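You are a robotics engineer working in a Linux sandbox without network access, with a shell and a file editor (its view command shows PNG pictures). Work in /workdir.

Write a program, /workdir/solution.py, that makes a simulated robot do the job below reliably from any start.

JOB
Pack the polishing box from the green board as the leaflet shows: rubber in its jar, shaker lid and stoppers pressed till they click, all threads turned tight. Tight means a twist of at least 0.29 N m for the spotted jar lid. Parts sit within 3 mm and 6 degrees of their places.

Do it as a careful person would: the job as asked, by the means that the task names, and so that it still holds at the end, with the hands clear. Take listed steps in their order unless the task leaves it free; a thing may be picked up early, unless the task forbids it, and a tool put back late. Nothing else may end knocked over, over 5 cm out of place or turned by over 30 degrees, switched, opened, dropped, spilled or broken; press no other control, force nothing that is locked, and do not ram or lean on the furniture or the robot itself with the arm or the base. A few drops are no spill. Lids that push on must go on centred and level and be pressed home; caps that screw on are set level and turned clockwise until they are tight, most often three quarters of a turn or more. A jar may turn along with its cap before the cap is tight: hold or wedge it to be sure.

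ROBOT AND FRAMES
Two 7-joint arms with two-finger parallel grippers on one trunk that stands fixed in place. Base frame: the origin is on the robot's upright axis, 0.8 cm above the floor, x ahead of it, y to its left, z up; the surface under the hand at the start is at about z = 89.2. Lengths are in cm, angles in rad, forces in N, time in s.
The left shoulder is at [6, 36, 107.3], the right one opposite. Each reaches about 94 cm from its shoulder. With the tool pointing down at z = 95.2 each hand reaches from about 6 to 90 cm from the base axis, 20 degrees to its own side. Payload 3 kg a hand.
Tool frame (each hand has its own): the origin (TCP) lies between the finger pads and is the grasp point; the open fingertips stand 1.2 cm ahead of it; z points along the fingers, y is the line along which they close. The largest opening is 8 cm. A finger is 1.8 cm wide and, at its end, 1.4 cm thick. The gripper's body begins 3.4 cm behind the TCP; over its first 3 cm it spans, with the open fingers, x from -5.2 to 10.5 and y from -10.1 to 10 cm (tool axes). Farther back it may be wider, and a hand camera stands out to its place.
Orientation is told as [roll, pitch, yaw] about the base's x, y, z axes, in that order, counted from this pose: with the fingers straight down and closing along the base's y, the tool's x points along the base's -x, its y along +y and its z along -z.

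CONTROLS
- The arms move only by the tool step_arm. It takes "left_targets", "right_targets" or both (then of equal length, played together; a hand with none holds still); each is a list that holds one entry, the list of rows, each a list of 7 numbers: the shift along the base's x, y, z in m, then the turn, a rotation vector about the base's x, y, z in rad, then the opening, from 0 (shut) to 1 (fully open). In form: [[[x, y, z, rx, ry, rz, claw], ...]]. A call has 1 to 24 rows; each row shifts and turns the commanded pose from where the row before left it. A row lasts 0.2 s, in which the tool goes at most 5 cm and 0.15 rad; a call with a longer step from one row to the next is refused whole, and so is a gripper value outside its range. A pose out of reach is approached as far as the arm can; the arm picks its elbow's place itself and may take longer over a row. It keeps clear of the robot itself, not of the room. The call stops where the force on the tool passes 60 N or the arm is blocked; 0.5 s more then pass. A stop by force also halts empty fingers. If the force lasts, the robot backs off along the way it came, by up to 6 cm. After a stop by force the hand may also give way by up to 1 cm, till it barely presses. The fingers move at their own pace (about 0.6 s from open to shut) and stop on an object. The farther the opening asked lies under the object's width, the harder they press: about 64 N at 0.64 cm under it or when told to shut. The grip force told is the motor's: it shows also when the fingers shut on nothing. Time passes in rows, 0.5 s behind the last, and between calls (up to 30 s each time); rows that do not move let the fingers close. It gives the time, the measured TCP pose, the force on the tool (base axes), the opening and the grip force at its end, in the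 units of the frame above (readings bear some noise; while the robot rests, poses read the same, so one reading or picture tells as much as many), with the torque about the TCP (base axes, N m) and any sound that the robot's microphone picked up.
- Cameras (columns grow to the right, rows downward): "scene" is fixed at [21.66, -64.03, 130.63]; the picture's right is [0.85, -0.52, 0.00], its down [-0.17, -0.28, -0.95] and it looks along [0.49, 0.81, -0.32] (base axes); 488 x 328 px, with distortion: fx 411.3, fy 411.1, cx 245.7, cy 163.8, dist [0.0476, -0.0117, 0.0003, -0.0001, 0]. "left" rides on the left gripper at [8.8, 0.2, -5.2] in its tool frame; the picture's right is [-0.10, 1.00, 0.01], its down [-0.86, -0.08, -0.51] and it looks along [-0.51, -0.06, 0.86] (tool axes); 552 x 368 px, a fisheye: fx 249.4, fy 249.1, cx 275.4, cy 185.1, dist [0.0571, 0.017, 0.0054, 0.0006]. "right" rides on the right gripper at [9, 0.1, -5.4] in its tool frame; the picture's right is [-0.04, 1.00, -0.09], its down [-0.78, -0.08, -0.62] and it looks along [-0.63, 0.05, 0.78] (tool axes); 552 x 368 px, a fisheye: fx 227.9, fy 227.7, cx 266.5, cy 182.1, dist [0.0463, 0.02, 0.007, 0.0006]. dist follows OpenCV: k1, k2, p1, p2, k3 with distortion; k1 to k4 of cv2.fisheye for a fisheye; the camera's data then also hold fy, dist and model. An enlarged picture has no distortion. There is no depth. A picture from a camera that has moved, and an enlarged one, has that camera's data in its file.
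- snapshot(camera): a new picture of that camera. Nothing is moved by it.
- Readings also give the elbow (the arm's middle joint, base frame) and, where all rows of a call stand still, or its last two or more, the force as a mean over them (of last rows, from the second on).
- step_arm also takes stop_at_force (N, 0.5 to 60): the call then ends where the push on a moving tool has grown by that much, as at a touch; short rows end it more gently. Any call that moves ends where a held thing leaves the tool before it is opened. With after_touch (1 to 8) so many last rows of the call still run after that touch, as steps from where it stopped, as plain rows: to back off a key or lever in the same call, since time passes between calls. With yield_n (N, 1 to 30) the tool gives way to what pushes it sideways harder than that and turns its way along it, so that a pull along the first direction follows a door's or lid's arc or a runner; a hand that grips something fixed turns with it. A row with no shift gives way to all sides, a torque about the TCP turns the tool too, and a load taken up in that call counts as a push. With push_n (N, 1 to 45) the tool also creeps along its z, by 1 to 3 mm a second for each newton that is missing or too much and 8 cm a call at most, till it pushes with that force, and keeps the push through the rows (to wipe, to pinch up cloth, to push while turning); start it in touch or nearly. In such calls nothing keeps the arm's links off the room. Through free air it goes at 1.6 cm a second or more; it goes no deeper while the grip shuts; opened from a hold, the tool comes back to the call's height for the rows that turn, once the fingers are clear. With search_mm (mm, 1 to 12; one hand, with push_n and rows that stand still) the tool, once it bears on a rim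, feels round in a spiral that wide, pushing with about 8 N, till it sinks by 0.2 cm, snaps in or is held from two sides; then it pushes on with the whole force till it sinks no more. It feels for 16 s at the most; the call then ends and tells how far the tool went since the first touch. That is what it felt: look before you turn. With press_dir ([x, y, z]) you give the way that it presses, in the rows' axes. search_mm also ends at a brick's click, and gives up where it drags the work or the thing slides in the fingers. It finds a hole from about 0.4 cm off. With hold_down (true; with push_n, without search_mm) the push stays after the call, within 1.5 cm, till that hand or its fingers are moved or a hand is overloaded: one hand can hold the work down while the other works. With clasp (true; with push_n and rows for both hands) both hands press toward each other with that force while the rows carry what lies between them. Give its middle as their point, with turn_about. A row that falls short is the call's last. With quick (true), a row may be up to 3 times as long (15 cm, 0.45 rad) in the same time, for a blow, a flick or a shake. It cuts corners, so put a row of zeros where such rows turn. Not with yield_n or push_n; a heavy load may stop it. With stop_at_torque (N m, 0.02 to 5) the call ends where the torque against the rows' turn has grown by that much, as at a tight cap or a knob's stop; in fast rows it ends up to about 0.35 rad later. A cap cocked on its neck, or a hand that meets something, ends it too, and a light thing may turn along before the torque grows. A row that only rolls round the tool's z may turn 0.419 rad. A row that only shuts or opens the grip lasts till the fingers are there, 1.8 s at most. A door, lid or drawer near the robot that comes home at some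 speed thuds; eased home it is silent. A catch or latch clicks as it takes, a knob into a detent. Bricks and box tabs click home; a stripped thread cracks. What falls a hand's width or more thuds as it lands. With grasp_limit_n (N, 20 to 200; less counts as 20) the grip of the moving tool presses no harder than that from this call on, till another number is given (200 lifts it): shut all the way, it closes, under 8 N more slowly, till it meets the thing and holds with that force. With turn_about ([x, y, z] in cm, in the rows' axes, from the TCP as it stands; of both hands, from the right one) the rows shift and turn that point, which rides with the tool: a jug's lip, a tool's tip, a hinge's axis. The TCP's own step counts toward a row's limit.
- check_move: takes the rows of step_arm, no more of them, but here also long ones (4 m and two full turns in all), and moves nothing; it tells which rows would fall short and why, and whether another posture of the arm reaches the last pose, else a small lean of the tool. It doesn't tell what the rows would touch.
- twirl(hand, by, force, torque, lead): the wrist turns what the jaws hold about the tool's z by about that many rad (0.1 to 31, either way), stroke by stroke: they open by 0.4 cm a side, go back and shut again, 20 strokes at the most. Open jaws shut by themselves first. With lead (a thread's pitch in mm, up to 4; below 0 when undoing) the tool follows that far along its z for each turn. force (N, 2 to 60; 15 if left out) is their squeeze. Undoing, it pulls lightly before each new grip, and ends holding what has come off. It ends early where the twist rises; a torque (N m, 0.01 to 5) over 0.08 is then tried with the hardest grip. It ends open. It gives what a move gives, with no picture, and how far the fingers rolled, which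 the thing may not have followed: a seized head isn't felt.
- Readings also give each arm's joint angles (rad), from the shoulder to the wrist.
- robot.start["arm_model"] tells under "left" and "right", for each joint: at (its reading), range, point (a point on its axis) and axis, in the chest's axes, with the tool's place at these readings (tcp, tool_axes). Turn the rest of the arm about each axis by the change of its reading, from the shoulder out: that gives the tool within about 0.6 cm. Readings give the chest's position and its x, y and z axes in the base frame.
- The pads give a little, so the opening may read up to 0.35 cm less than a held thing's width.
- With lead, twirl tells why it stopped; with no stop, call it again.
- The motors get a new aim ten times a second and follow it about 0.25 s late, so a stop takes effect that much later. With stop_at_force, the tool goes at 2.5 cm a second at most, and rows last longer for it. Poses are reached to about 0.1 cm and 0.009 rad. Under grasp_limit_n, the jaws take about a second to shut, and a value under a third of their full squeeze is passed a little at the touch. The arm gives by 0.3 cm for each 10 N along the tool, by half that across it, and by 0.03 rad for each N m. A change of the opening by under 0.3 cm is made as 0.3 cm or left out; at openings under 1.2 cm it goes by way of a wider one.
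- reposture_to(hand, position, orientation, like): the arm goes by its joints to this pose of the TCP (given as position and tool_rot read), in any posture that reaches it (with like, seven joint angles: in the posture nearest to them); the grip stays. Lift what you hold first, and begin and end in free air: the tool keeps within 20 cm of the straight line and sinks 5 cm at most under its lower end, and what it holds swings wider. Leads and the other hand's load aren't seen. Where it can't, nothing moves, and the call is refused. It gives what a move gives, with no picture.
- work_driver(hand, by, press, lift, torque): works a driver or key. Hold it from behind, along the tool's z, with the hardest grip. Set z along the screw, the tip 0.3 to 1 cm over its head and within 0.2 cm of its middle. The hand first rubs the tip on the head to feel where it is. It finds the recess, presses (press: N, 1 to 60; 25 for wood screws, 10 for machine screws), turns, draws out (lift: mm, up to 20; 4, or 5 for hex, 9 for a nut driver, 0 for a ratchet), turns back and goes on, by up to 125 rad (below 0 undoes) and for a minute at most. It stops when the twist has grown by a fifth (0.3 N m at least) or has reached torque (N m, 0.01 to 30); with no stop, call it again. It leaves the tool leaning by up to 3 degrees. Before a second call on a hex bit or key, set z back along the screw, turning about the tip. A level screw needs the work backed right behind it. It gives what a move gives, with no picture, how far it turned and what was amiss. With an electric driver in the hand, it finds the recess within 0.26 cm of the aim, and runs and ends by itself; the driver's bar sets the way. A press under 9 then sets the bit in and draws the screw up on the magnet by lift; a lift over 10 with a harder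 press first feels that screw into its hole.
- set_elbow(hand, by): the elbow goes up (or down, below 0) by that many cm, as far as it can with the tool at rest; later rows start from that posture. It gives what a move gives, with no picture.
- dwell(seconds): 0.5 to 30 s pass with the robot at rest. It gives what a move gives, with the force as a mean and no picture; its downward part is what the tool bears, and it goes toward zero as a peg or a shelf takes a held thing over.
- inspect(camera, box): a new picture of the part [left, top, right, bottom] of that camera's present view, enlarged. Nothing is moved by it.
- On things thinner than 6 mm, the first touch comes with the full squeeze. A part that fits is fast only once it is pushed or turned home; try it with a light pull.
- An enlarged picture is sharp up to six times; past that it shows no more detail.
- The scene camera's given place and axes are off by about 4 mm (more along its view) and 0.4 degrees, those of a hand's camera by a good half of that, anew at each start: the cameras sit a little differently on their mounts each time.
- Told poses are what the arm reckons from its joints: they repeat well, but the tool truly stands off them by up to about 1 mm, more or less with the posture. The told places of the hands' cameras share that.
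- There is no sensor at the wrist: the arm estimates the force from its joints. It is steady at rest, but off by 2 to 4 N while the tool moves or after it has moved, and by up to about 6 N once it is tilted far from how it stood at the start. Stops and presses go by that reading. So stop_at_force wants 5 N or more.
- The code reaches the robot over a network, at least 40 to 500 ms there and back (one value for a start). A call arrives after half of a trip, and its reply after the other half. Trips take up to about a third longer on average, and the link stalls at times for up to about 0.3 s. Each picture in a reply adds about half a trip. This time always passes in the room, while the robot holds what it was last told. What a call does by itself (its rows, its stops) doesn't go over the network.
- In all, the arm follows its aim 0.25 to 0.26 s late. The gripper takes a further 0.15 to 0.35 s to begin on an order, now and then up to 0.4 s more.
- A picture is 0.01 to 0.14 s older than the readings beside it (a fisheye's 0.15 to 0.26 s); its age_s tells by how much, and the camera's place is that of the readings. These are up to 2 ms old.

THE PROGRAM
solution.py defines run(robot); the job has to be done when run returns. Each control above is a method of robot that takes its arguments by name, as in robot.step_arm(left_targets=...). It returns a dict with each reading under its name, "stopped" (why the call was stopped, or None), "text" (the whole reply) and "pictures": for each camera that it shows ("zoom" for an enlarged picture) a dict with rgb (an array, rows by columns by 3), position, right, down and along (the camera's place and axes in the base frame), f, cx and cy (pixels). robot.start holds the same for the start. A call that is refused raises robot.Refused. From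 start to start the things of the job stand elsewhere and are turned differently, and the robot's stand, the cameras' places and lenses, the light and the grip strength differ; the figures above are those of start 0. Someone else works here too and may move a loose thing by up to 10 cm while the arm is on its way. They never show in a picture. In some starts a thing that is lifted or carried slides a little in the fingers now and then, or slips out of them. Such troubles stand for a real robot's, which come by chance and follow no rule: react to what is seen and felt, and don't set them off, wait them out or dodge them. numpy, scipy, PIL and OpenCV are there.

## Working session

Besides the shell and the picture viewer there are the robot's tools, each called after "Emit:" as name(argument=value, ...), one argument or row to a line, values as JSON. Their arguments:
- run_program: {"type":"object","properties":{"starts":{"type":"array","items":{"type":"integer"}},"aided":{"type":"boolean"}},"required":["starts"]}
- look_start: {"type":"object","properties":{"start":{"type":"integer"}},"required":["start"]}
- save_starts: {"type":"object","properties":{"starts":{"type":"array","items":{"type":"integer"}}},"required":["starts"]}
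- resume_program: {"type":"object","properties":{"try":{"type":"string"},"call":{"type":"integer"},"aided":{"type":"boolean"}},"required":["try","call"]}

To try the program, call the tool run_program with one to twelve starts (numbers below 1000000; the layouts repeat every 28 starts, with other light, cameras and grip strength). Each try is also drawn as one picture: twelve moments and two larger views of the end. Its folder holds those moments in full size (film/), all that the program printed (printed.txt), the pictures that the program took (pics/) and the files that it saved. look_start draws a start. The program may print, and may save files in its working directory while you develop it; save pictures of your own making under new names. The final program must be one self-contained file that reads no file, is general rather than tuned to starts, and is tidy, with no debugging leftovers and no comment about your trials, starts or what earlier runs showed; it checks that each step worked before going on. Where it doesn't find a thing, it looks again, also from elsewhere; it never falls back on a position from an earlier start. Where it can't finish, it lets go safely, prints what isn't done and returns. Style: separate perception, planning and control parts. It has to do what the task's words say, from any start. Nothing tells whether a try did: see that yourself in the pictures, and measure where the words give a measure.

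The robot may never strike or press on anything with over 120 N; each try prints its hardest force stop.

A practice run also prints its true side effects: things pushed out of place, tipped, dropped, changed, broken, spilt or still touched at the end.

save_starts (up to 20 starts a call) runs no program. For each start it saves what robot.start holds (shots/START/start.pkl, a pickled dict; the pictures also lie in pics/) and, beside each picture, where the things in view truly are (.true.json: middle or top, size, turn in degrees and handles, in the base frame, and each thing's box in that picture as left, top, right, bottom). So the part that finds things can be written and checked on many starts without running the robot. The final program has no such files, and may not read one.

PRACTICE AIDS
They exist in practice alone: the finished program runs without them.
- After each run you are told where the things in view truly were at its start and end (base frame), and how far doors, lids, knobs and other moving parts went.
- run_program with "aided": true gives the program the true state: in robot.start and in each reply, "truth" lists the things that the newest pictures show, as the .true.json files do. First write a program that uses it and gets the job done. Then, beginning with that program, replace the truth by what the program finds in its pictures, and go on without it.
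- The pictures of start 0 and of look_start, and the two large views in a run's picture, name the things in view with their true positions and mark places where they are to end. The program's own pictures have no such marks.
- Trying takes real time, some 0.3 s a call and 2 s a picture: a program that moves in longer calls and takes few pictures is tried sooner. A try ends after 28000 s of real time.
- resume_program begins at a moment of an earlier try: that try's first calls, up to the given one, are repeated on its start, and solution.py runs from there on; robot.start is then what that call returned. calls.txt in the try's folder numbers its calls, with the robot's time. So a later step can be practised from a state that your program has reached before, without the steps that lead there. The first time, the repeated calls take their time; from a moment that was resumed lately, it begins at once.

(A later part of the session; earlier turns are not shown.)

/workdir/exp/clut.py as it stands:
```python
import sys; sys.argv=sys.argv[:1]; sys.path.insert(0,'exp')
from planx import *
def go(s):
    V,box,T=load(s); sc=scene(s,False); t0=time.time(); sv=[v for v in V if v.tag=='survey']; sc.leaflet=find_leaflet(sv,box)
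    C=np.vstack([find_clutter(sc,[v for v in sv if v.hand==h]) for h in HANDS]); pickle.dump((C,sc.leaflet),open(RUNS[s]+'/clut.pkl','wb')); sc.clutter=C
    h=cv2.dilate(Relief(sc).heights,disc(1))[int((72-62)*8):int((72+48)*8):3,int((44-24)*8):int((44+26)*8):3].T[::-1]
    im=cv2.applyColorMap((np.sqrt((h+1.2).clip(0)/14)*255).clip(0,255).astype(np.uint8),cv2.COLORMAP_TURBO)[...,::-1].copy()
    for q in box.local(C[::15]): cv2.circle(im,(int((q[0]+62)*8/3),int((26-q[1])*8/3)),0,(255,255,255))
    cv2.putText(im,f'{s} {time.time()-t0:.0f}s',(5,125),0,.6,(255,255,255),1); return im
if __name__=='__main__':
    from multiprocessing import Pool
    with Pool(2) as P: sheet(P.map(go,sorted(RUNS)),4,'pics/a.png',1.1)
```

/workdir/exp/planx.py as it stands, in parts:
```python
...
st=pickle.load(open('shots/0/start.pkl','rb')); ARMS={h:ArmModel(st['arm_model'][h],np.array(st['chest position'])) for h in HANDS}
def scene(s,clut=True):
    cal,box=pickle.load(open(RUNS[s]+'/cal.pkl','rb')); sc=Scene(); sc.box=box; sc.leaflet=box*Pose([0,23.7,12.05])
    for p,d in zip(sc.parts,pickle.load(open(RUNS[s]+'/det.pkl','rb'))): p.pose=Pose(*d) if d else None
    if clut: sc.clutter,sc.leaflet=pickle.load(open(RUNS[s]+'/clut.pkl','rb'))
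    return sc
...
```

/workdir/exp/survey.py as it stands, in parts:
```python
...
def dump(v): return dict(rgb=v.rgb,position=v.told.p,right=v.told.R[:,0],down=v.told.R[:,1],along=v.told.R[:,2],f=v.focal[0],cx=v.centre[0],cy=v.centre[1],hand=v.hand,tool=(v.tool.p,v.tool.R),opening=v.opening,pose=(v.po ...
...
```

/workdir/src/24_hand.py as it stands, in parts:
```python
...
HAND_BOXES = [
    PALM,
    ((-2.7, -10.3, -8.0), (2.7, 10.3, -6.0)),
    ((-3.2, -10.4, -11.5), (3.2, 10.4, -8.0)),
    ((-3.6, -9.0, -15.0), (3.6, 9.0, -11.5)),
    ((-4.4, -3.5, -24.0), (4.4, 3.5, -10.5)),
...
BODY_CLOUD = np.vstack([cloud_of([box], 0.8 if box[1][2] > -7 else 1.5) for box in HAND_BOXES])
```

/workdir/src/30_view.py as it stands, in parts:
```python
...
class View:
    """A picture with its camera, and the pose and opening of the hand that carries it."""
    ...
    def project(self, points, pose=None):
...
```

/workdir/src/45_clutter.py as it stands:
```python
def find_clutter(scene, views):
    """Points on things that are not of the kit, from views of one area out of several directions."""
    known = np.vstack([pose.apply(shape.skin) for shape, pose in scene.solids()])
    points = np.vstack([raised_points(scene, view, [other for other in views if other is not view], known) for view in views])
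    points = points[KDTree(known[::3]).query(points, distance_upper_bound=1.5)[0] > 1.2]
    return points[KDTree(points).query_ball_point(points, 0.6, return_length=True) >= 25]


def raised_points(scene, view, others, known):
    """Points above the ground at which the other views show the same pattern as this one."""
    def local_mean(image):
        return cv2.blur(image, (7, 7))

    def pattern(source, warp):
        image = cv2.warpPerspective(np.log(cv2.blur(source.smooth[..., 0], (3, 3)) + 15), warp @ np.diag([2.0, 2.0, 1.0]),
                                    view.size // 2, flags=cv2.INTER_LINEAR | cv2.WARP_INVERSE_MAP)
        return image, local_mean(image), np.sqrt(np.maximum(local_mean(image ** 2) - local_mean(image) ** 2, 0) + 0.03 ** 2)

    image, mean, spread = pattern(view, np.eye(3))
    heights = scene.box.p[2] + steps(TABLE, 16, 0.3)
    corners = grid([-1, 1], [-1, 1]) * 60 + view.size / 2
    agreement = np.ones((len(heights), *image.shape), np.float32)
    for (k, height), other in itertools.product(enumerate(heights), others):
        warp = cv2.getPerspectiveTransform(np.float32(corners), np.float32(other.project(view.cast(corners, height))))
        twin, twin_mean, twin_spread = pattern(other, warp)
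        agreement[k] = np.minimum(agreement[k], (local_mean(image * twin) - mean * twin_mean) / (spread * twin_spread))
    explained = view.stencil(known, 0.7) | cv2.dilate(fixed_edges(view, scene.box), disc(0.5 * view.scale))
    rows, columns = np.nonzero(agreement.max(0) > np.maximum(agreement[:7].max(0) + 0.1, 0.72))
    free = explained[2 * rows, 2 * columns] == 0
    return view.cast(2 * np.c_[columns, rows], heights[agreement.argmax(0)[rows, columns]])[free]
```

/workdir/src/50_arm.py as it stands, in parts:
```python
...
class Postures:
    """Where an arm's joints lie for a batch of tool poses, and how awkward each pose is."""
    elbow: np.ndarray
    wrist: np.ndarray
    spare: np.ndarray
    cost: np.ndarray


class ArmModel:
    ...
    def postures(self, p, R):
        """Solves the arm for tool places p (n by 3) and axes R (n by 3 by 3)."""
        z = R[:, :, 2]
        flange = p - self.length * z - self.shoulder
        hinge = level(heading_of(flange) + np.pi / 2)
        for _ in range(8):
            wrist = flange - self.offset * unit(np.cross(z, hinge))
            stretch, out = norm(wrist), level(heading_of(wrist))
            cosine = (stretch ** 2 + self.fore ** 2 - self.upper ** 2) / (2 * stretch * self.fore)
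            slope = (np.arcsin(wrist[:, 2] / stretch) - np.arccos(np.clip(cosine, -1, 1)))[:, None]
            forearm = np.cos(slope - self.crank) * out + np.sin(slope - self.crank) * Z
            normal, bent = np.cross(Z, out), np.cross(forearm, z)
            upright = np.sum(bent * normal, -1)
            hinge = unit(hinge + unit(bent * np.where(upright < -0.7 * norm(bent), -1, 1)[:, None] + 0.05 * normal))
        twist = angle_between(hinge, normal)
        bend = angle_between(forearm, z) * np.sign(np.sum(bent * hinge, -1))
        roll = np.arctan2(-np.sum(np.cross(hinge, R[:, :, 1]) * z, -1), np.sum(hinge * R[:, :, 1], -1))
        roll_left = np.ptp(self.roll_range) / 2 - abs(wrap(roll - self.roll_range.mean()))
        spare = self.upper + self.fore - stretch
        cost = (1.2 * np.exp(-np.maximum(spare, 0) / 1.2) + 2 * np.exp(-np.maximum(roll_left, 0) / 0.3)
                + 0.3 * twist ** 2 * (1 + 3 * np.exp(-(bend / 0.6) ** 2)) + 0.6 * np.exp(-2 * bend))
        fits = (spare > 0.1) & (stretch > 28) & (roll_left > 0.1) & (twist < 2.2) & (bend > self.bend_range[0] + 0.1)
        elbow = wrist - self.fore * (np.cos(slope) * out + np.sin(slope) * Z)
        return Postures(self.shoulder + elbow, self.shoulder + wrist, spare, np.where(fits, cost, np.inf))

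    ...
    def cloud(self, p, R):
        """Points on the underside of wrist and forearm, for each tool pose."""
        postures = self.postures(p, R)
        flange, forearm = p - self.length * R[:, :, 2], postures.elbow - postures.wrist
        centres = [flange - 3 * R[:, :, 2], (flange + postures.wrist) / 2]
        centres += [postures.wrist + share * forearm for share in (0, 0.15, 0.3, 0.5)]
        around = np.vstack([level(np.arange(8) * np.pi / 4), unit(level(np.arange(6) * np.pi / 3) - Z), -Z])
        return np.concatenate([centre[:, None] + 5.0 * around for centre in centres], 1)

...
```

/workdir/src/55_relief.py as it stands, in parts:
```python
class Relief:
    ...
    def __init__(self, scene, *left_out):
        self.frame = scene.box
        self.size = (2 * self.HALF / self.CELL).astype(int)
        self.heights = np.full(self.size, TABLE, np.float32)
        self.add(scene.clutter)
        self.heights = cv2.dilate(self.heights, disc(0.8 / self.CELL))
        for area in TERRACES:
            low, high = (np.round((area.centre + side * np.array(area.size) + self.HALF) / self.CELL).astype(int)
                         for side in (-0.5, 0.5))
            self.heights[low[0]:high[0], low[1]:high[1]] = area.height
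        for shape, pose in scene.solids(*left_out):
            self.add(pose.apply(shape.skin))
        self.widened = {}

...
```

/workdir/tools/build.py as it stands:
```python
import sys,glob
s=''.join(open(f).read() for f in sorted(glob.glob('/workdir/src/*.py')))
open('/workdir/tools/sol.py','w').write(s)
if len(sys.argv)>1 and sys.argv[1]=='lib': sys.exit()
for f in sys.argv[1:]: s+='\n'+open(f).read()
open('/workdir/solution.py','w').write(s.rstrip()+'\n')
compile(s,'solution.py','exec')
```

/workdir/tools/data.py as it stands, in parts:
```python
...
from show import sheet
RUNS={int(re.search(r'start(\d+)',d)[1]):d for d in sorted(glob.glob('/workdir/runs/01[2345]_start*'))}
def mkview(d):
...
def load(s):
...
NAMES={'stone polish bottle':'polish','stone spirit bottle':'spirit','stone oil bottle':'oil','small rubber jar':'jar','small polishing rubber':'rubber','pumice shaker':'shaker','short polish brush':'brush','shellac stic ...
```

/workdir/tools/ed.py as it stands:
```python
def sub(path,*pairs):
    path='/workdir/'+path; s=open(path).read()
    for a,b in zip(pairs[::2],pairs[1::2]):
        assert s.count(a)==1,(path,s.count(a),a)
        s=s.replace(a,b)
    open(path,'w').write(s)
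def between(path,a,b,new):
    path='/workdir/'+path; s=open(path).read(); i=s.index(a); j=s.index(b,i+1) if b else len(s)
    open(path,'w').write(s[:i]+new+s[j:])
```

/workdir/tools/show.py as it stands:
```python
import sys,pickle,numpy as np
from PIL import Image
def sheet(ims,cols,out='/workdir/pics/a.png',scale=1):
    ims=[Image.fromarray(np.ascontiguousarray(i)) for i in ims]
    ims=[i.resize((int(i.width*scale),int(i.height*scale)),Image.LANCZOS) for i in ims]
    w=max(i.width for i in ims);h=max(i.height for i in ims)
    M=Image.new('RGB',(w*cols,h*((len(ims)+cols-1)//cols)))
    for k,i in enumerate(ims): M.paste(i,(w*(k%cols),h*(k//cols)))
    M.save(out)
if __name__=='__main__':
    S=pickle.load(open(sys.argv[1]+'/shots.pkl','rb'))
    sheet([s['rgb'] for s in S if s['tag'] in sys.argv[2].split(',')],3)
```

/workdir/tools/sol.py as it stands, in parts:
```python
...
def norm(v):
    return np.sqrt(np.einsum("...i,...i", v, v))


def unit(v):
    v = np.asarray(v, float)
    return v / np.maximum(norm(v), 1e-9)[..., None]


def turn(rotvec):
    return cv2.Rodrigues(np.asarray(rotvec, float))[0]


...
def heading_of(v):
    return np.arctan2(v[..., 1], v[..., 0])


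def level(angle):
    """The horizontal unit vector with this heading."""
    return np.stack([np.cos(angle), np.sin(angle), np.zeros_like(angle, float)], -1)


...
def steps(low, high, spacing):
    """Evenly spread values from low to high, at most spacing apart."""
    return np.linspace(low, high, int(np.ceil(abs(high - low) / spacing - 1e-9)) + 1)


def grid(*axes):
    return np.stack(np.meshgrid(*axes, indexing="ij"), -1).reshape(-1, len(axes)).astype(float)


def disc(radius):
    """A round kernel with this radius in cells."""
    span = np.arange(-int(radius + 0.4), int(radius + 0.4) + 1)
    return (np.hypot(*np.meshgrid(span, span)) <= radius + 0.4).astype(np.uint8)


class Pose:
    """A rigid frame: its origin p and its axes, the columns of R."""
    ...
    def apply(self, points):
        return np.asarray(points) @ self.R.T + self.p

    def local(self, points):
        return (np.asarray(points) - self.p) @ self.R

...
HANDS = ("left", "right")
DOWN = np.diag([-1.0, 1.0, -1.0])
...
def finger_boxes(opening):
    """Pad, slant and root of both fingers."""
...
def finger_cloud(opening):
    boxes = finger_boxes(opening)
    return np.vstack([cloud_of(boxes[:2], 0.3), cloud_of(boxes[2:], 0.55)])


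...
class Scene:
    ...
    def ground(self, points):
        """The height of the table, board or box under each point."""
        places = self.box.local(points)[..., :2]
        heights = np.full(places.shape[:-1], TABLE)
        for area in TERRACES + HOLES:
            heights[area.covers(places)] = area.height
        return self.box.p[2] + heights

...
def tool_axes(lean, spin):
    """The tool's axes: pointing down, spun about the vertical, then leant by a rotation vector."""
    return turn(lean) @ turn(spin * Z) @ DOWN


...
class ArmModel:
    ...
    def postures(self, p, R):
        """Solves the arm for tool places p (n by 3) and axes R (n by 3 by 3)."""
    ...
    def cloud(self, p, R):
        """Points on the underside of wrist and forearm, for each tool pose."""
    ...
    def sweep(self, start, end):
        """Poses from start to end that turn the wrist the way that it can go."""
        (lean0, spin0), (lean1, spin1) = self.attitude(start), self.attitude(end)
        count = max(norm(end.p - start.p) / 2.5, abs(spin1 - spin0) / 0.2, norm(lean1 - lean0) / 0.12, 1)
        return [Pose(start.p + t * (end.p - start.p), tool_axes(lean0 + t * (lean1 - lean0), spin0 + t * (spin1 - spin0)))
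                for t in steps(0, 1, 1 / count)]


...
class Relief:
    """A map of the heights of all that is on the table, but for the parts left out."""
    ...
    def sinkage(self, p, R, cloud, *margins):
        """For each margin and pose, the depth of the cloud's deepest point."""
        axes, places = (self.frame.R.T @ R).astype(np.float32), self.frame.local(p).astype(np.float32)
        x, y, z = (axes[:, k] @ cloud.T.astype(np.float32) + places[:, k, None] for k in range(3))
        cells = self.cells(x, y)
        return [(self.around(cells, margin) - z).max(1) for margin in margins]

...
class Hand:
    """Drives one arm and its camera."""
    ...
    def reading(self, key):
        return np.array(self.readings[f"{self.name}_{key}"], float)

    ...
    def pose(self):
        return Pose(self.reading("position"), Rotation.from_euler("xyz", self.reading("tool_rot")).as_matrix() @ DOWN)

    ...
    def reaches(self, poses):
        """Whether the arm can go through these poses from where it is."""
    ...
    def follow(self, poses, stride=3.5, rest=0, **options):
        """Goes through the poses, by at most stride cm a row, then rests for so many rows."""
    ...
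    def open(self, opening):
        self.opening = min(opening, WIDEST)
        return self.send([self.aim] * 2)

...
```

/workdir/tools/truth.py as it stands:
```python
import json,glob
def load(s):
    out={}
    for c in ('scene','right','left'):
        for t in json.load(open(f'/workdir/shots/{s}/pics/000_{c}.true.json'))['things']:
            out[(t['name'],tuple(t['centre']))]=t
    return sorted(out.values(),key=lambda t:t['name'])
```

View /workdir/pics/a.png

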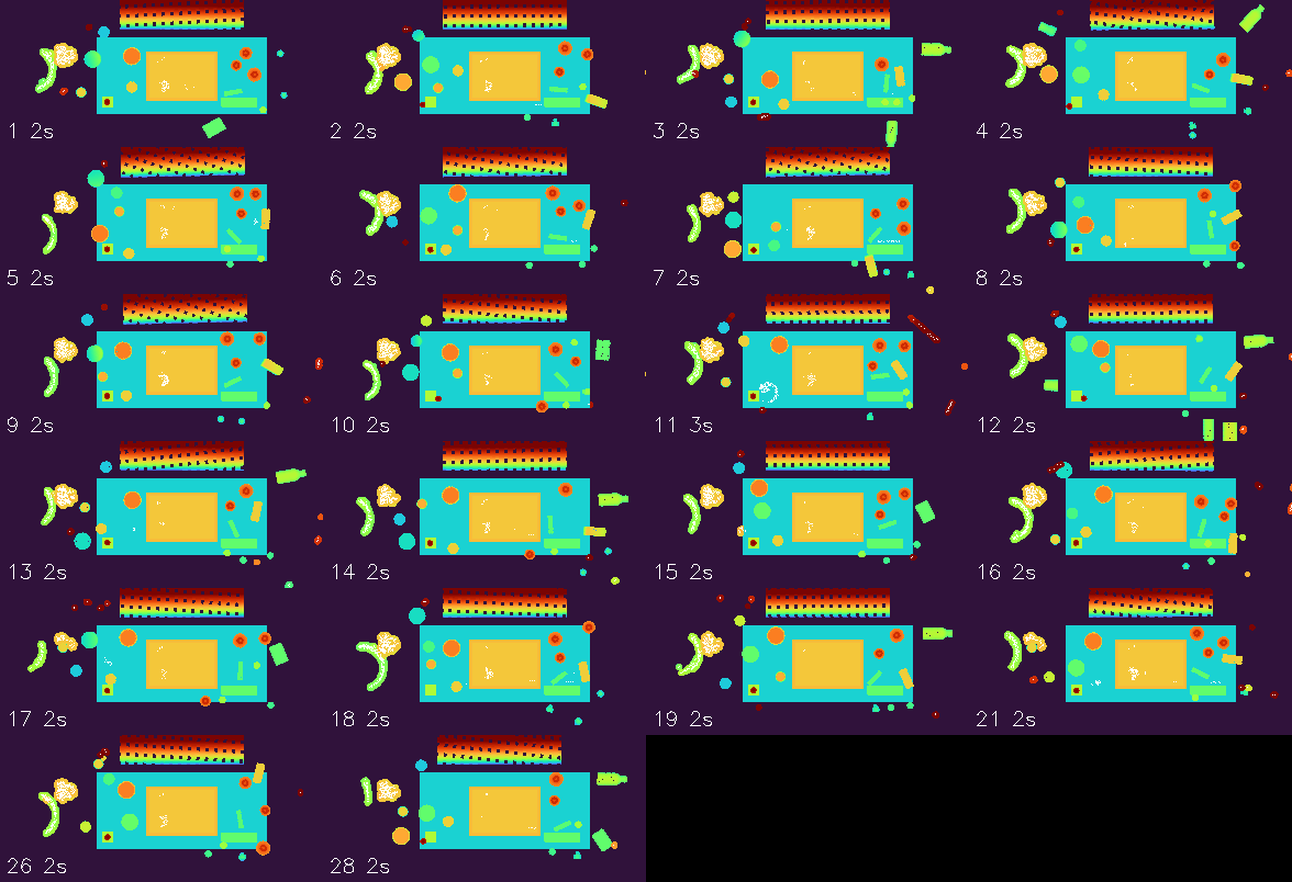

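```bash
cd /workdir && export OMP_NUM_THREADS=1 OPENBLAS_NUM_THREADS=1; cat > /tmp/e.py <<'E'
import sys; sys.path.insert(0,'tools')
from ed import *
between('src/45_clutter.py','    points = np.vstack([raised','def raised','''    clouds = [raised_points(scene, view, [other for other in views if other is not view], known) for view in views]
    points = np.vstack(clouds)
    points = points[(KDTree(known[::3]).query(points, distance_upper_bound=1.5)[0] > 1.2) & (points[:, 2] > scene.ground(points) + 0.8)]
    support = np.sort([KDTree(cloud).query_ball_point(points, 0.7, return_length=True) for cloud in clouds], 0)
    points = points[support[-2] >= 8]
    return points[KDTree(points).query_ball_point(points, 2.0, return_length=True) >= 110]


''')
sub('src/55_relief.py','disc(0.8 / self.CELL)','disc(0.3 / self.CELL)')
E
python3 /tmp/e.py; python3 tools/build.py lib; python3 exp/clut.py
```

```text
(no output)
```

View /workdir/pics/a.png

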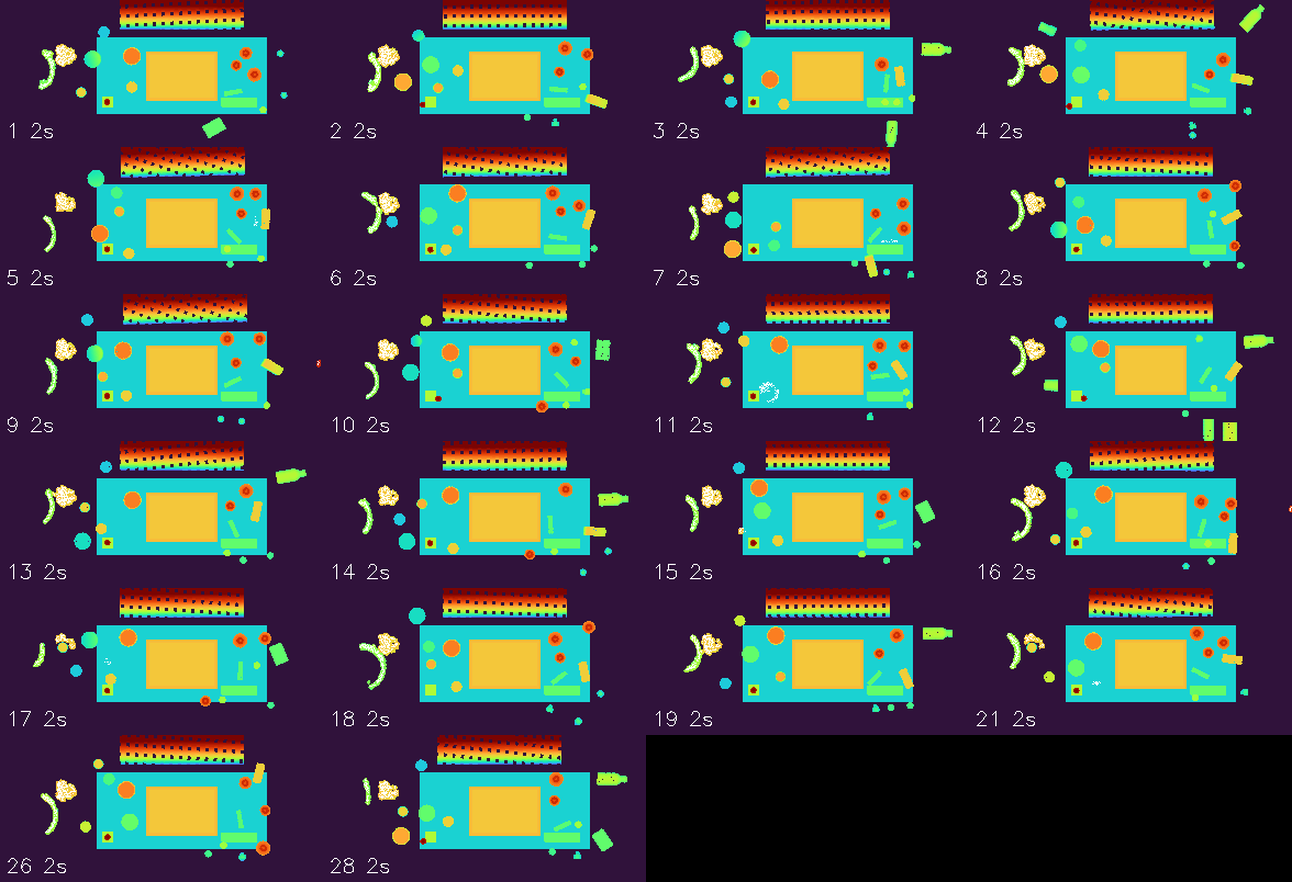

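```bash
cd /workdir && export OMP_NUM_THREADS=1 OPENBLAS_NUM_THREADS=1; cat > exp/h1.py <<'E'
import pickle
def run(robot):
    rd=dict(robot.start); H={n:Hand(robot,rd,n) for n in HANDS}; L,Rr=H['left'],H['right']; out=[]
    L.follow(L.model.sweep(L.aim,Pose([38,52,122],DOWN))[1:])
    sv=View(robot.start['pictures']['scene'])
    for lean,spin in ((0,-.55+np.pi/2),(0,-.55),(.75,-.55)):
        T=Pose([50+lean*14,-18,110],tool_axes(-lean*level(-.55+np.pi/2),spin))
        Rr.follow(Rr.model.sweep(Rr.aim,T)[1:],rest=2)
        c=sv.project(T.apply([0,0,-16])); b=[c[0]-160,max(c[1]-160,0),c[0]+160,min(c[1]+160,328)]
        out.append((robot.inspect(camera='scene',box=[int(v) for v in b])['pictures']['zoom'],Rr.pose.p,Rr.pose.R,Rr.reading('elbow')))
    pickle.dump(out,open('h.pkl','wb'))
E
python3 tools/build.py exp/h1.py
```

```text
(no output)
```

Emit:
run_program(
  starts=[15],
)

```text
start 15: the program crashed; ended at 5 s after 3 calls; force stops 0; side effects: none; picture: runs/015_start15/film.png
truly, at the start (base frame, cm): stone polish bottle middle [75.5, -6.1, 95.9], turned 136.0 degrees; stone spirit bottle middle [74.6, -13.3, 95.9], turned 16.0 degrees; stone oil bottle middle [70.1, -3.3, 95.9], turned -142.0 degrees; small rubber jar middle [90.2, 33.9, 94.4], turned 12.0 degrees; small polishing rubber middle [77.6, 42.5, 93.7], turned -58.0 degrees; pumice shaker middle [71.2, 32.7, 93.2], turned -123.0 degrees; short polish brush middle [72.7, 41.0, 97.3], turned -58.0 degrees; shellac stick middle [66.1, -4.8, 91.6], turned 134.0 degrees; small cork block middle [66.8, -18.4, 91.1], turned 12.0 degrees; cork stopper middle [57.0, -12.5, 90.9], turned 78.0 degrees; cork stopper middle [58.8, 6.4, 92.1], turned 67.0 degrees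; cork stopper middle [54.5, -1.0, 90.9], turned -177.0 degrees; spotted jar lid middle [82.5, 35.1, 91.7], turned -86.0 degrees; shaker lid middle [98.7, 38.6, 90.3], turned -6.0 degrees; fitted polishing box middle [74.1, 14.1, 93.5], turned -106.0 degrees
truly, at the end (base frame, cm): stone polish bottle middle [75.5, -6.1, 95.9], turned 136.0 degrees; stone spirit bottle middle [74.6, -13.3, 95.9], turned 16.0 degrees; stone oil bottle middle [70.1, -3.3, 95.9], turned -142.0 degrees; small rubber jar middle [90.2, 33.9, 94.4], turned 12.0 degrees; small polishing rubber middle [77.6, 42.5, 93.7], turned -58.0 degrees; pumice shaker middle [71.2, 32.7, 93.2], turned -123.0 degrees; short polish brush middle [72.7, 41.0, 97.3], turned -58.0 degrees; shellac stick middle [66.1, -4.8, 91.6], turned 134.0 degrees; small cork block middle [66.8, -18.4, 91.1], turned 12.0 degrees; cork stopper middle [57.0, -12.5, 90.9], turned 78.0 degrees; cork stopper middle [58.8, 6.4, 92.1], turned 67.0 degrees; cork stopper middle [54.5, -1.0, 90.9], turned -177.0 degrees; spotted jar lid middle [82.5, 35.1, 91.7], turned -86.0 degrees; shaker lid middle [98.7, 38.6, 90.3], turned -6.0 degrees; fitted polishing box middle [74.1, 14.1, 93.5], turned -106.0 degrees; baize work board middle [74.3, 14.0, 91.7], turned -106.0 degrees
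Traceback (most recent call last):
  File "solution.py", line 1552, in run
    out.append((robot.inspect(camera='scene',box=[int(v) for v in b])['pictures']['zoom'],Rr.pose.p,Rr.pose.R,Rr.reading('elbow')))
                ~~~~~~~~~~~~~^^^^^^^^^^^^^^^^^^^^^^^^^^^^^^^^^^^^^^^^
Refused: 502 is not a number from 0 to 488
```

```bash
cd /workdir && sed -i 's/01\[2345\]/01[234]/' tools/data.py && cat > exp/h1.py <<'E'
import pickle
def run(robot):
    rd=dict(robot.start); H={n:Hand(robot,rd,n) for n in HANDS}; L,Rr=H['left'],H['right']; out=[]
    for lean in (22.5,30,37.5,45,52):
        R=tool_axes(-np.radians(lean)*Y,np.pi); lo,hi=80,98
        for _ in range(7):
            r=(lo+hi)/2; T=Pose([6+r,36,91.5],R)
            if L.reaches(L.model.sweep(L.aim,Pose([75,36,105],R))[1:]+[T]): lo=r
            else: hi=r
        P=L.model.postures(T.p[None],R[None]); print(lean,round(lo,1),P.spare.round(2),P.wrist.round(1),(T.apply([8.8,0,-5.2])).round(1))
    L.follow(L.model.sweep(L.aim,Pose([38,52,122],DOWN))[1:])
    sv=View(robot.start['pictures']['scene']); a=heading_of(sv.pose.R[:,0])
    for lean,spin in ((0,a+np.pi/2),(0,a),(.75,a)):
        T=Pose(sv.pose.apply([lean*20,16,58]),tool_axes(-lean*level(a+np.pi/2),spin)); T.p[2]=104
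        Rr.follow(Rr.model.sweep(Rr.aim,T)[1:],rest=2)
        out.append((robot.inspect(camera='scene',box=[80,0,408,328])['pictures']['zoom'],Rr.pose.p,Rr.pose.R,Rr.reading('elbow')))
    pickle.dump(out,open('h.pkl','wb'))
E
python3 tools/build.py exp/h1.py
```

```text
(no output)
```

Emit:
run_program(
  starts=[15],
  aided=true,
)

```text
start 15: the program ran to its end; ended at 20 s after 43 calls; force stops 0; side effects: none; picture: runs/016_start15/film.png
truly, at the start (base frame, cm): stone polish bottle middle [75.5, -6.1, 95.9], turned 136.0 degrees; stone spirit bottle middle [74.6, -13.3, 95.9], turned 16.0 degrees; stone oil bottle middle [70.1, -3.3, 95.9], turned -142.0 degrees; small rubber jar middle [90.2, 33.9, 94.4], turned 12.0 degrees; small polishing rubber middle [77.6, 42.5, 93.7], turned -58.0 degrees; pumice shaker middle [71.2, 32.7, 93.2], turned -123.0 degrees; short polish brush middle [72.7, 41.0, 97.3], turned -58.0 degrees; shellac stick middle [66.1, -4.8, 91.6], turned 134.0 degrees; small cork block middle [66.8, -18.4, 91.1], turned 12.0 degrees; cork stopper middle [57.0, -12.5, 90.9], turned 78.0 degrees; cork stopper middle [58.8, 6.4, 92.1], turned 67.0 degrees; cork stopper middle [54.5, -1.0, 90.9], turned -177.0 degrees; spotted jar lid middle [82.5, 35.1, 91.7], turned -86.0 degrees; shaker lid middle [98.7, 38.6, 90.3], turned -6.0 degrees; fitted polishing box middle [74.1, 14.1, 93.5], turned -106.0 degrees
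truly, at the end (base frame, cm): stone polish bottle middle [75.5, -6.1, 95.9], turned 136.0 degrees; stone spirit bottle middle [74.6, -13.3, 95.9], turned 16.0 degrees; stone oil bottle middle [70.1, -3.3, 95.9], turned -142.0 degrees; small rubber jar middle [90.2, 33.9, 94.4], turned 12.0 degrees; small polishing rubber middle [77.6, 42.5, 93.7], turned -58.0 degrees; pumice shaker middle [71.2, 32.7, 93.2], turned -123.0 degrees; short polish brush middle [72.7, 41.0, 97.3], turned -58.0 degrees; shellac stick middle [66.1, -4.8, 91.6], turned 134.0 degrees; small cork block middle [66.8, -18.4, 91.1], turned 12.0 degrees; cork stopper middle [57.0, -12.5, 90.9], turned 78.0 degrees; cork stopper middle [58.8, 6.4, 92.1], turned 67.0 degrees; cork stopper middle [54.5, -1.0, 90.9], turned -177.0 degrees; spotted jar lid middle [82.5, 35.1, 91.7], turned -86.0 degrees; shaker lid middle [98.7, 38.6, 90.3], turned -6.0 degrees; fitted polishing box middle [74.1, 14.1, 93.5], turned -106.0 degrees; baize work board middle [74.3, 14.0, 91.7], turned -106.0 degrees
22.5 88.3 [-0.31] [[ 78.2  36.  107.3]] [100.4  36.   99.7]
30 90.1 [-0.4] [[ 78.3  36.  105. ]] [101.3  36.  100.4]
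37.5 91.7 [-0.31] [[ 78.1  36.  102.6]] [101.5  36.  101. ]
45 92.7 [-0.38] [[77.9 36.  99.9]] [101.3  36.  101.4]
52 93.2 [-0.39] [[77.6 36.  97.3]] [100.7  36.  101.6]
```

```bash
cd /workdir && export OMP_NUM_THREADS=1 OPENBLAS_NUM_THREADS=1; cat > /tmp/t.py <<'E'
import sys; sys.argv=sys.argv[:1]; sys.path.insert(0,'exp')
from planx import *
ims=[]
for pic,p,R,el in pickle.load(open('runs/016_start15/h.pkl','rb')):
    v=View(pic); T=Pose(p,R); im=cv2.resize((255*(v.rgb/255)**.7).astype(np.uint8),None,fx=1.3,fy=1.3,interpolation=cv2.INTER_CUBIC)
    px=lambda q:tuple(np.round(v.project(q)*1.3).astype(int).tolist())
    for lo,hi in HAND_BOXES+finger_boxes(8):
        c=grid(*zip(lo,hi))
        for a,b in itertools.combinations(c,2):
            if (a!=b).sum()==1: cv2.line(im,px(T.apply(a)),px(T.apply(b)),(0,255,0))
    for q in ARMS['right'].cloud(p[None],R[None])[0]: cv2.circle(im,px(q),2,(255,0,0),-1)
    ims.append(im)
sheet(ims,3,'pics/a.png',.9)
E
python3 /tmp/t.py
```

```text
(no output)
```

View /workdir/pics/a.png

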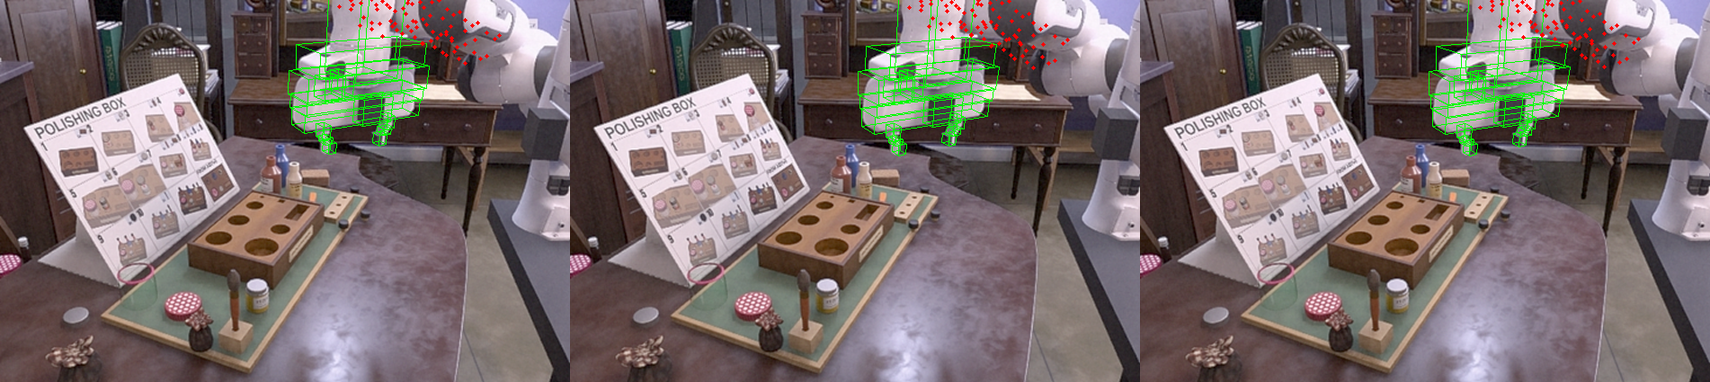

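```bash
cd /workdir && export OMP_NUM_THREADS=1 OPENBLAS_NUM_THREADS=1; (python3 exp/det.py 17 18 19 21 26 28 > /tmp/det2.txt 2>&1 &) ; cat > /tmp/t.py <<'E'
import sys; sys.argv=sys.argv[:1]; sys.path.insert(0,'exp')
from planx import *
import truth
for s in range(28):
    try: T=truth.load(s)
    except: continue
    b=[t for t in T if 'box' in t['name']][0]; B=Pose(b['centre'],turn(np.radians(b['yaw'])*Z)); o=''
    for t in T:
        r=min(norm((np.array(t['centre'])-a.shoulder)[:2]) for a in ARMS.values())
        if t['name'] in NAMES and r>81: o+=f" {NAMES[t['name']]} r{r:.1f} {B.local(t['centre'])[:2].round(1)} t{t['tilt']}"
    if o: print(s,o)
rng=np.random.default_rng(0)
for s,k in ((3,JAR_LID),(16,JAR_LID),(9,SHAKER_LID),(12,SHAKER_LID),(13,SHAKER_LID),(15,SHAKER_LID)):
    sc=scene(s); p=[p for p in sc.parts if p.kind is k][0]; r=Relief(sc,*sc.parts); w=k.bands[0].width; o=f'{s}'
    for h in HANDS:
      for off in (0,(7.4-w)/2):
        A=ARMS[h]; az=heading_of(p.pose.p-A.shoulder)
        if norm((p.pose.p-A.shoulder)[:2])>94: continue
        def ev(x):
            R=np.array([turn((az+a)*Z)@turn(ro*X)@turn(-l*Y)@turn(np.pi*Z)@DOWN for l,a,ro in x[:,:3]])
            P=p.pose.p+x[:,3:4]*R[:,:,1]+x[:,4:5]*level(az+x[:,1])+x[:,5:6]*Z
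            f=r.sinkage(P,R,finger_cloud(8.0 if off else w+.6),.125)[0]+.12; b=r.sinkage(P,R,BODY_CLOUD,.125)[0]; sp=A.postures(P,R).spare
            side=unit(R[:,:,1]-(R[:,:,1]@p.pose.axis)[:,None]*p.pose.axis); c=9
            for sg in (-1,1):
                L=p.pose.p+sg*w/2*side[:,None]+steps(-1,1,.05)[:,None]*k.shape.height/2*p.pose.axis
                q=np.einsum('nki,nij->nkj',L-P[:,None],R); c=np.minimum(c,((abs(q[...,0])<.8)&(q[...,2]<1.1)).mean(1)*k.shape.height)
            return b+20*(np.maximum(f,0)+np.maximum(-sp,0)+np.maximum(.4-c,0)),b,sp,c
        lo=np.array([.1,-1,-.2,-off,-1.2,0]); hi=np.array([1,1,.2,off,.5,2]); x=lo+(hi-lo)*rng.random((1500,6))
        for it in range(12):
            e=ev(x)[0]; top=x[e.argsort()[:30]]; x=np.vstack([top,(top[rng.integers(0,30,400)]+top.std(0)*.6*rng.standard_normal((400,6))).clip(lo,hi)])
        e=ev(x[:1]); o+=f' |{h[0]} {np.degrees(x[0,:3]).round()} {x[0,3:].round(1)} e{e[0][0]:.1f} b{e[1][0]:.1f} sp{e[2][0]:.1f}'
    print(o)
E
python3 /tmp/t.py
```

```text
0  shaker lid r84.7 [-28.6  15.8] t0
1  shaker lid r84.0 [-26.8  15. ] t0
3  jar lid r84.0 [-29.3  12.9] t15Traceback (most recent call last):
  File "/tmp/t.py", line 7, in <module>
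    b=[t for t in T if 'box' in t['name']][0]; B=Pose(b['centre'],turn(np.radians(b['yaw'])*Z)); o=''
      ~~~~~~~~~~~~~~~~~~~~~~~~~~~~~~~~~~~~^^^
IndexError: list index out of range
```

```bash
cd /workdir && export OMP_NUM_THREADS=1 OPENBLAS_NUM_THREADS=1; sed -i "s/    try: T=truth.load(s)/    try: T=truth.load(s); [t for t in T if 'box' in t['name']][0]/" /tmp/t.py; python3 /tmp/t.py
```

```text
0  shaker lid r84.7 [-28.6  15.8] t0
1  shaker lid r84.0 [-26.8  15. ] t0
3  jar lid r84.0 [-29.3  12.9] t15
6  jar r83.5 [-16.3  10.2] t0
8  rubber r82.9 [-31.1  14.3] t0
9  shaker lid r89.6 [-32.5  17. ] t0
10  shaker r83.9 [-26.6  17. ] t0
12  shaker lid r90.4 [-31.   16.1] t0 jar lid r82.5 [-24.6   8.8] t0
13  shaker lid r90.9 [-25.9  17.3] t0
15  shaker lid r92.7 [-30.3  16.9] t0 jar r84.2 [-23.5  10. ] t0
16  jar lid r91.4 [-30.   15.8] t0
19  shaker r84.8 [-30.  15.] t0
21  shaker lid r87.0 [-26.6  14. ] t33
22  jar lid r85.7 [-33.2  14.3] t0
25  shaker lid r85.5 [-26.1  12.3] t0
27  jar lid r86.9 [-29.5  16.3] t0
3 |l [12. 51. -5.] [0.  0.5 1.3] e-4.2 b-4.2 sp0.1 |l [12. 50. -1.] [-0.9  0.3  1.4] e-4.5 b-4.5 sp0.0
16 |l [ 44. -21.   6.] [ 0.  -0.2  1.4] e-0.9 b-0.9 sp0.0 |l [ 41. -12.   2.] [ 0.9 -0.1  1.6] e-0.7 b-0.7 sp0.0 |r [ 45. -38.   6.] [ 0.  -0.2  1.3] e0.9 b0.9 sp0.0 |r [ 49. -25.  -0.] [ 1.  -0.4  1.5] e0.6 b0.6 sp1.4
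9 |l [ 33. -16.  -2.] [0.  0.1 1.5] e-2.6 b-2.6 sp0.0 |l [ 32. -17.  -3.] [1.8 0.1 1.4] e-2.7 b-2.7 sp0.0 |r [31. 28. -3.] [0.  0.1 1.4] e-2.6 b-2.6 sp0.0 |r [34. 41.  1.] [-1.7  0.   1.5] e-2.5 b-2.5 sp0.0
12 |l [ 35. -20.   1.] [ 0.  -0.   1.5] e-2.1 b-2.1 sp0.0 |l [ 35. -23.  -0.] [0.8 0.  1.5] e-2.4 b-2.4 sp0.0
13 |l [34. -2.  0.] [0.  0.  1.5] e-1.4 b-1.4 sp0.0 |l [33.  2.  0.] [-1.5 -0.2  1.3] e-1.4 b-1.4 sp0.0
15 |l [45. -5.  4.] [ 0.  -0.2  1.3] e0.7 b0.7 sp0.0 |l [ 43. -16.   1.] [ 1.8 -0.2  1.4] e-0.2 b-0.2 sp0.0
```

```bash
cd /workdir && export OMP_NUM_THREADS=1 OPENBLAS_NUM_THREADS=1; cat /tmp/det2.txt; cat > /tmp/e.py <<'E'
import sys; sys.path.insert(0,'tools')
from ed import *
sub('src/50_arm.py','    wrist: np.ndarray\n','    wrist: np.ndarray\n    hinge: np.ndarray\n',
'self.shoulder + wrist, spare,','self.shoulder + wrist, hinge, spare,',
'''        centres += [postures.wrist + share * forearm for share in (0, 0.15, 0.3, 0.5)]
''','''        centres += [postures.wrist + share * forearm + aside * postures.hinge
                    for share, aside in ((0, 0), (0, 4), (0, 8), (0.15, 7), (0.3, 5), (0.45, 2), (0.6, 0), (0.8, 0))]
''')
E
python3 /tmp/e.py; python3 tools/build.py lib; cat > /tmp/t.py <<'E'
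import sys; sys.argv=sys.argv[:1]; sys.path.insert(0,'exp')
from planx import *
ims=[]
for s in range(28):
    try: st=pickle.load(open(f'shots/{s}/start.pkl','rb'))
    except: continue
    for cam in ('scene','left','right'):
      v=View(st['pictures'][cam])
      for h in HANDS:
        if h==cam: continue
        p=np.array(st[h+'_position']); R=Rotation.from_euler('xyz',st[h+'_tool_rot']).as_matrix()@DOWN; P=ARMS[h].postures(p[None],R[None]); c=v.project(P.wrist[0])
        if (c>[30,20]).all() and (c<v.size-30).all() and sum(x[0]==h for x in ims)<3:
            im=cv2.resize((255*(v.rgb/255)**.7).astype(np.uint8),None,fx=2,fy=2,interpolation=cv2.INTER_CUBIC)
            for q in ARMS[h].cloud(p[None],R[None])[0]: cv2.circle(im,tuple(np.round(v.project(q)*2).astype(int).tolist()),1,(255,0,0),-1)
            x=int(np.clip(c[0]*2-220,0,im.shape[1]-440)); y=int(np.clip(c[1]*2-120,0,im.shape[0]-340)); ims.append((h,im[y:y+340,x:x+440])); print(s,cam,h,v.pose.p.round())
sheet([i for h,i in ims],3,'pics/a.png',1)
E
python3 /tmp/t.py
```

```text
17:[-0.  23.7] spirit 1.03/.00 oil .93/.00 polish .93/.00 jar lid .65/.00 block 1.22/.00 stick 1.19/.00 shaker .81/.00 jar 1.01/.00 shaker  1.02/.00 brush .86/.00 rubber 1.05/.00 stopper 1.19/.00 stopper 1.05/.00 stopper 1.03/.00 24s
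18:[ 0.1 23.8] spirit .91/.00 oil .99/.00 polish .78/.00 jar lid .74/.00 !!e0.15 t180/0 block 1.15/.00 stick .93/.00 shaker .81/.00 jar .99/.00 shaker  .95/.00 brush .87/.00 rubber .91/.00 stopper .86/.00 stopper .82/.00 stopper .96/.00 34s
19:[-0.  23.8] spirit .94/.00 oil .91/.00 polish .83/.00 jar lid .75/.00 block 1.15/.00 stick .82/.00 shaker .79/.00 jar .89/.00 shaker  .97/.00 brush .80/.00 rubber 1.16/.00 stopper 1.04/.00 stopper .93/.00 stopper .89/.00 25s
21:[-0.1 23.9] spirit .81/.00 oil .99/.00 polish .74/.00 jar lid .83/.00 block 1.14/.00 stick .98/.00 shaker .95/.00 jar 1.18/.00 shaker  .77/.00 brush .89/.00 rubber 1.02/.00 stopper .86/.00 stopper .83/.00 !!e0.09 t7/0 stopper .67/.00 32s
3 scene left [-15. -96. 152.]
9 scene left [-29. -98. 160.]
9 scene right [-29. -98. 160.]
11 scene left [  1. 112. 158.]
11 scene right [  1. 112. 158.]
20 scene right [ -6. 125. 133.]
```

View /workdir/pics/a.png

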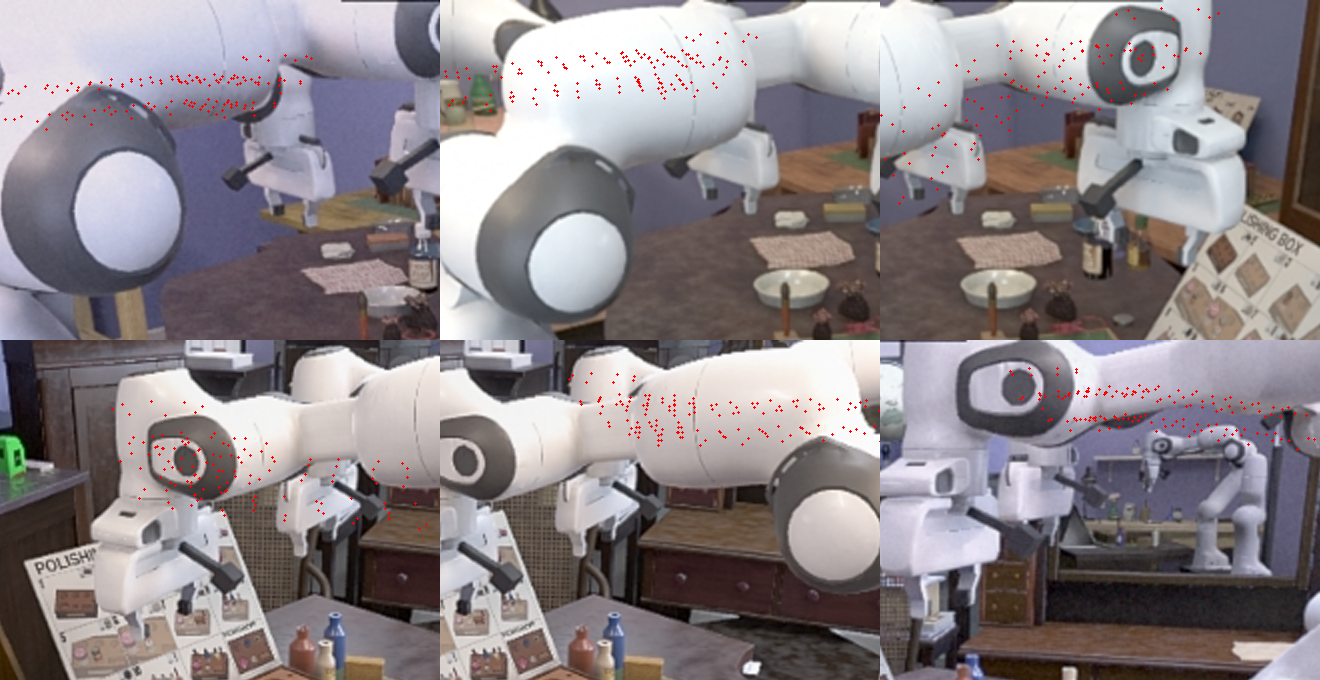

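```bash
cd /workdir && export OMP_NUM_THREADS=1 OPENBLAS_NUM_THREADS=1; cat > /tmp/t.py <<'E'
import sys; sys.argv=sys.argv[:1]; sys.path.insert(0,'exp')
from planx import *
ims=[]
def go(v,h,p,R,k):
    P=ARMS[h].postures(p[None],R[None]); c=v.project(P.wrist[0])
    im=cv2.resize((255*(v.rgb/255)**.9).astype(np.uint8),None,fx=k,fy=k,interpolation=cv2.INTER_CUBIC)
    for a in (-13,-8,-4,0,4,8,13):
        u=tuple(np.round(v.project(P.wrist[0]+a*P.hinge[0])*k).astype(int).tolist()); cv2.circle(im,u,3,(255,0,0),-1); cv2.putText(im,str(a),(u[0]-5,u[1]+18),0,.45,(255,0,0))
    x=int(np.clip(c[0]*k-220,0,im.shape[1]-440)); y=int(np.clip(c[1]*k-120,0,im.shape[0]-340)); ims.append(im[y:y+340,x:x+440])
for s,h in ((9,'right'),(11,'left')):
    st=pickle.load(open(f'shots/{s}/start.pkl','rb'))
    go(View(st['pictures']['scene']),h,np.array(st[h+'_position']),Rotation.from_euler('xyz',st[h+'_tool_rot']).as_matrix()@DOWN,3)
pic,p,R,el=pickle.load(open('runs/016_start15/h.pkl','rb'))[2]; go(View(pic),'right',p,R,2)
sheet(ims,3,'pics/a.png',1)
E
python3 /tmp/t.py
```

```text
(no output)
```

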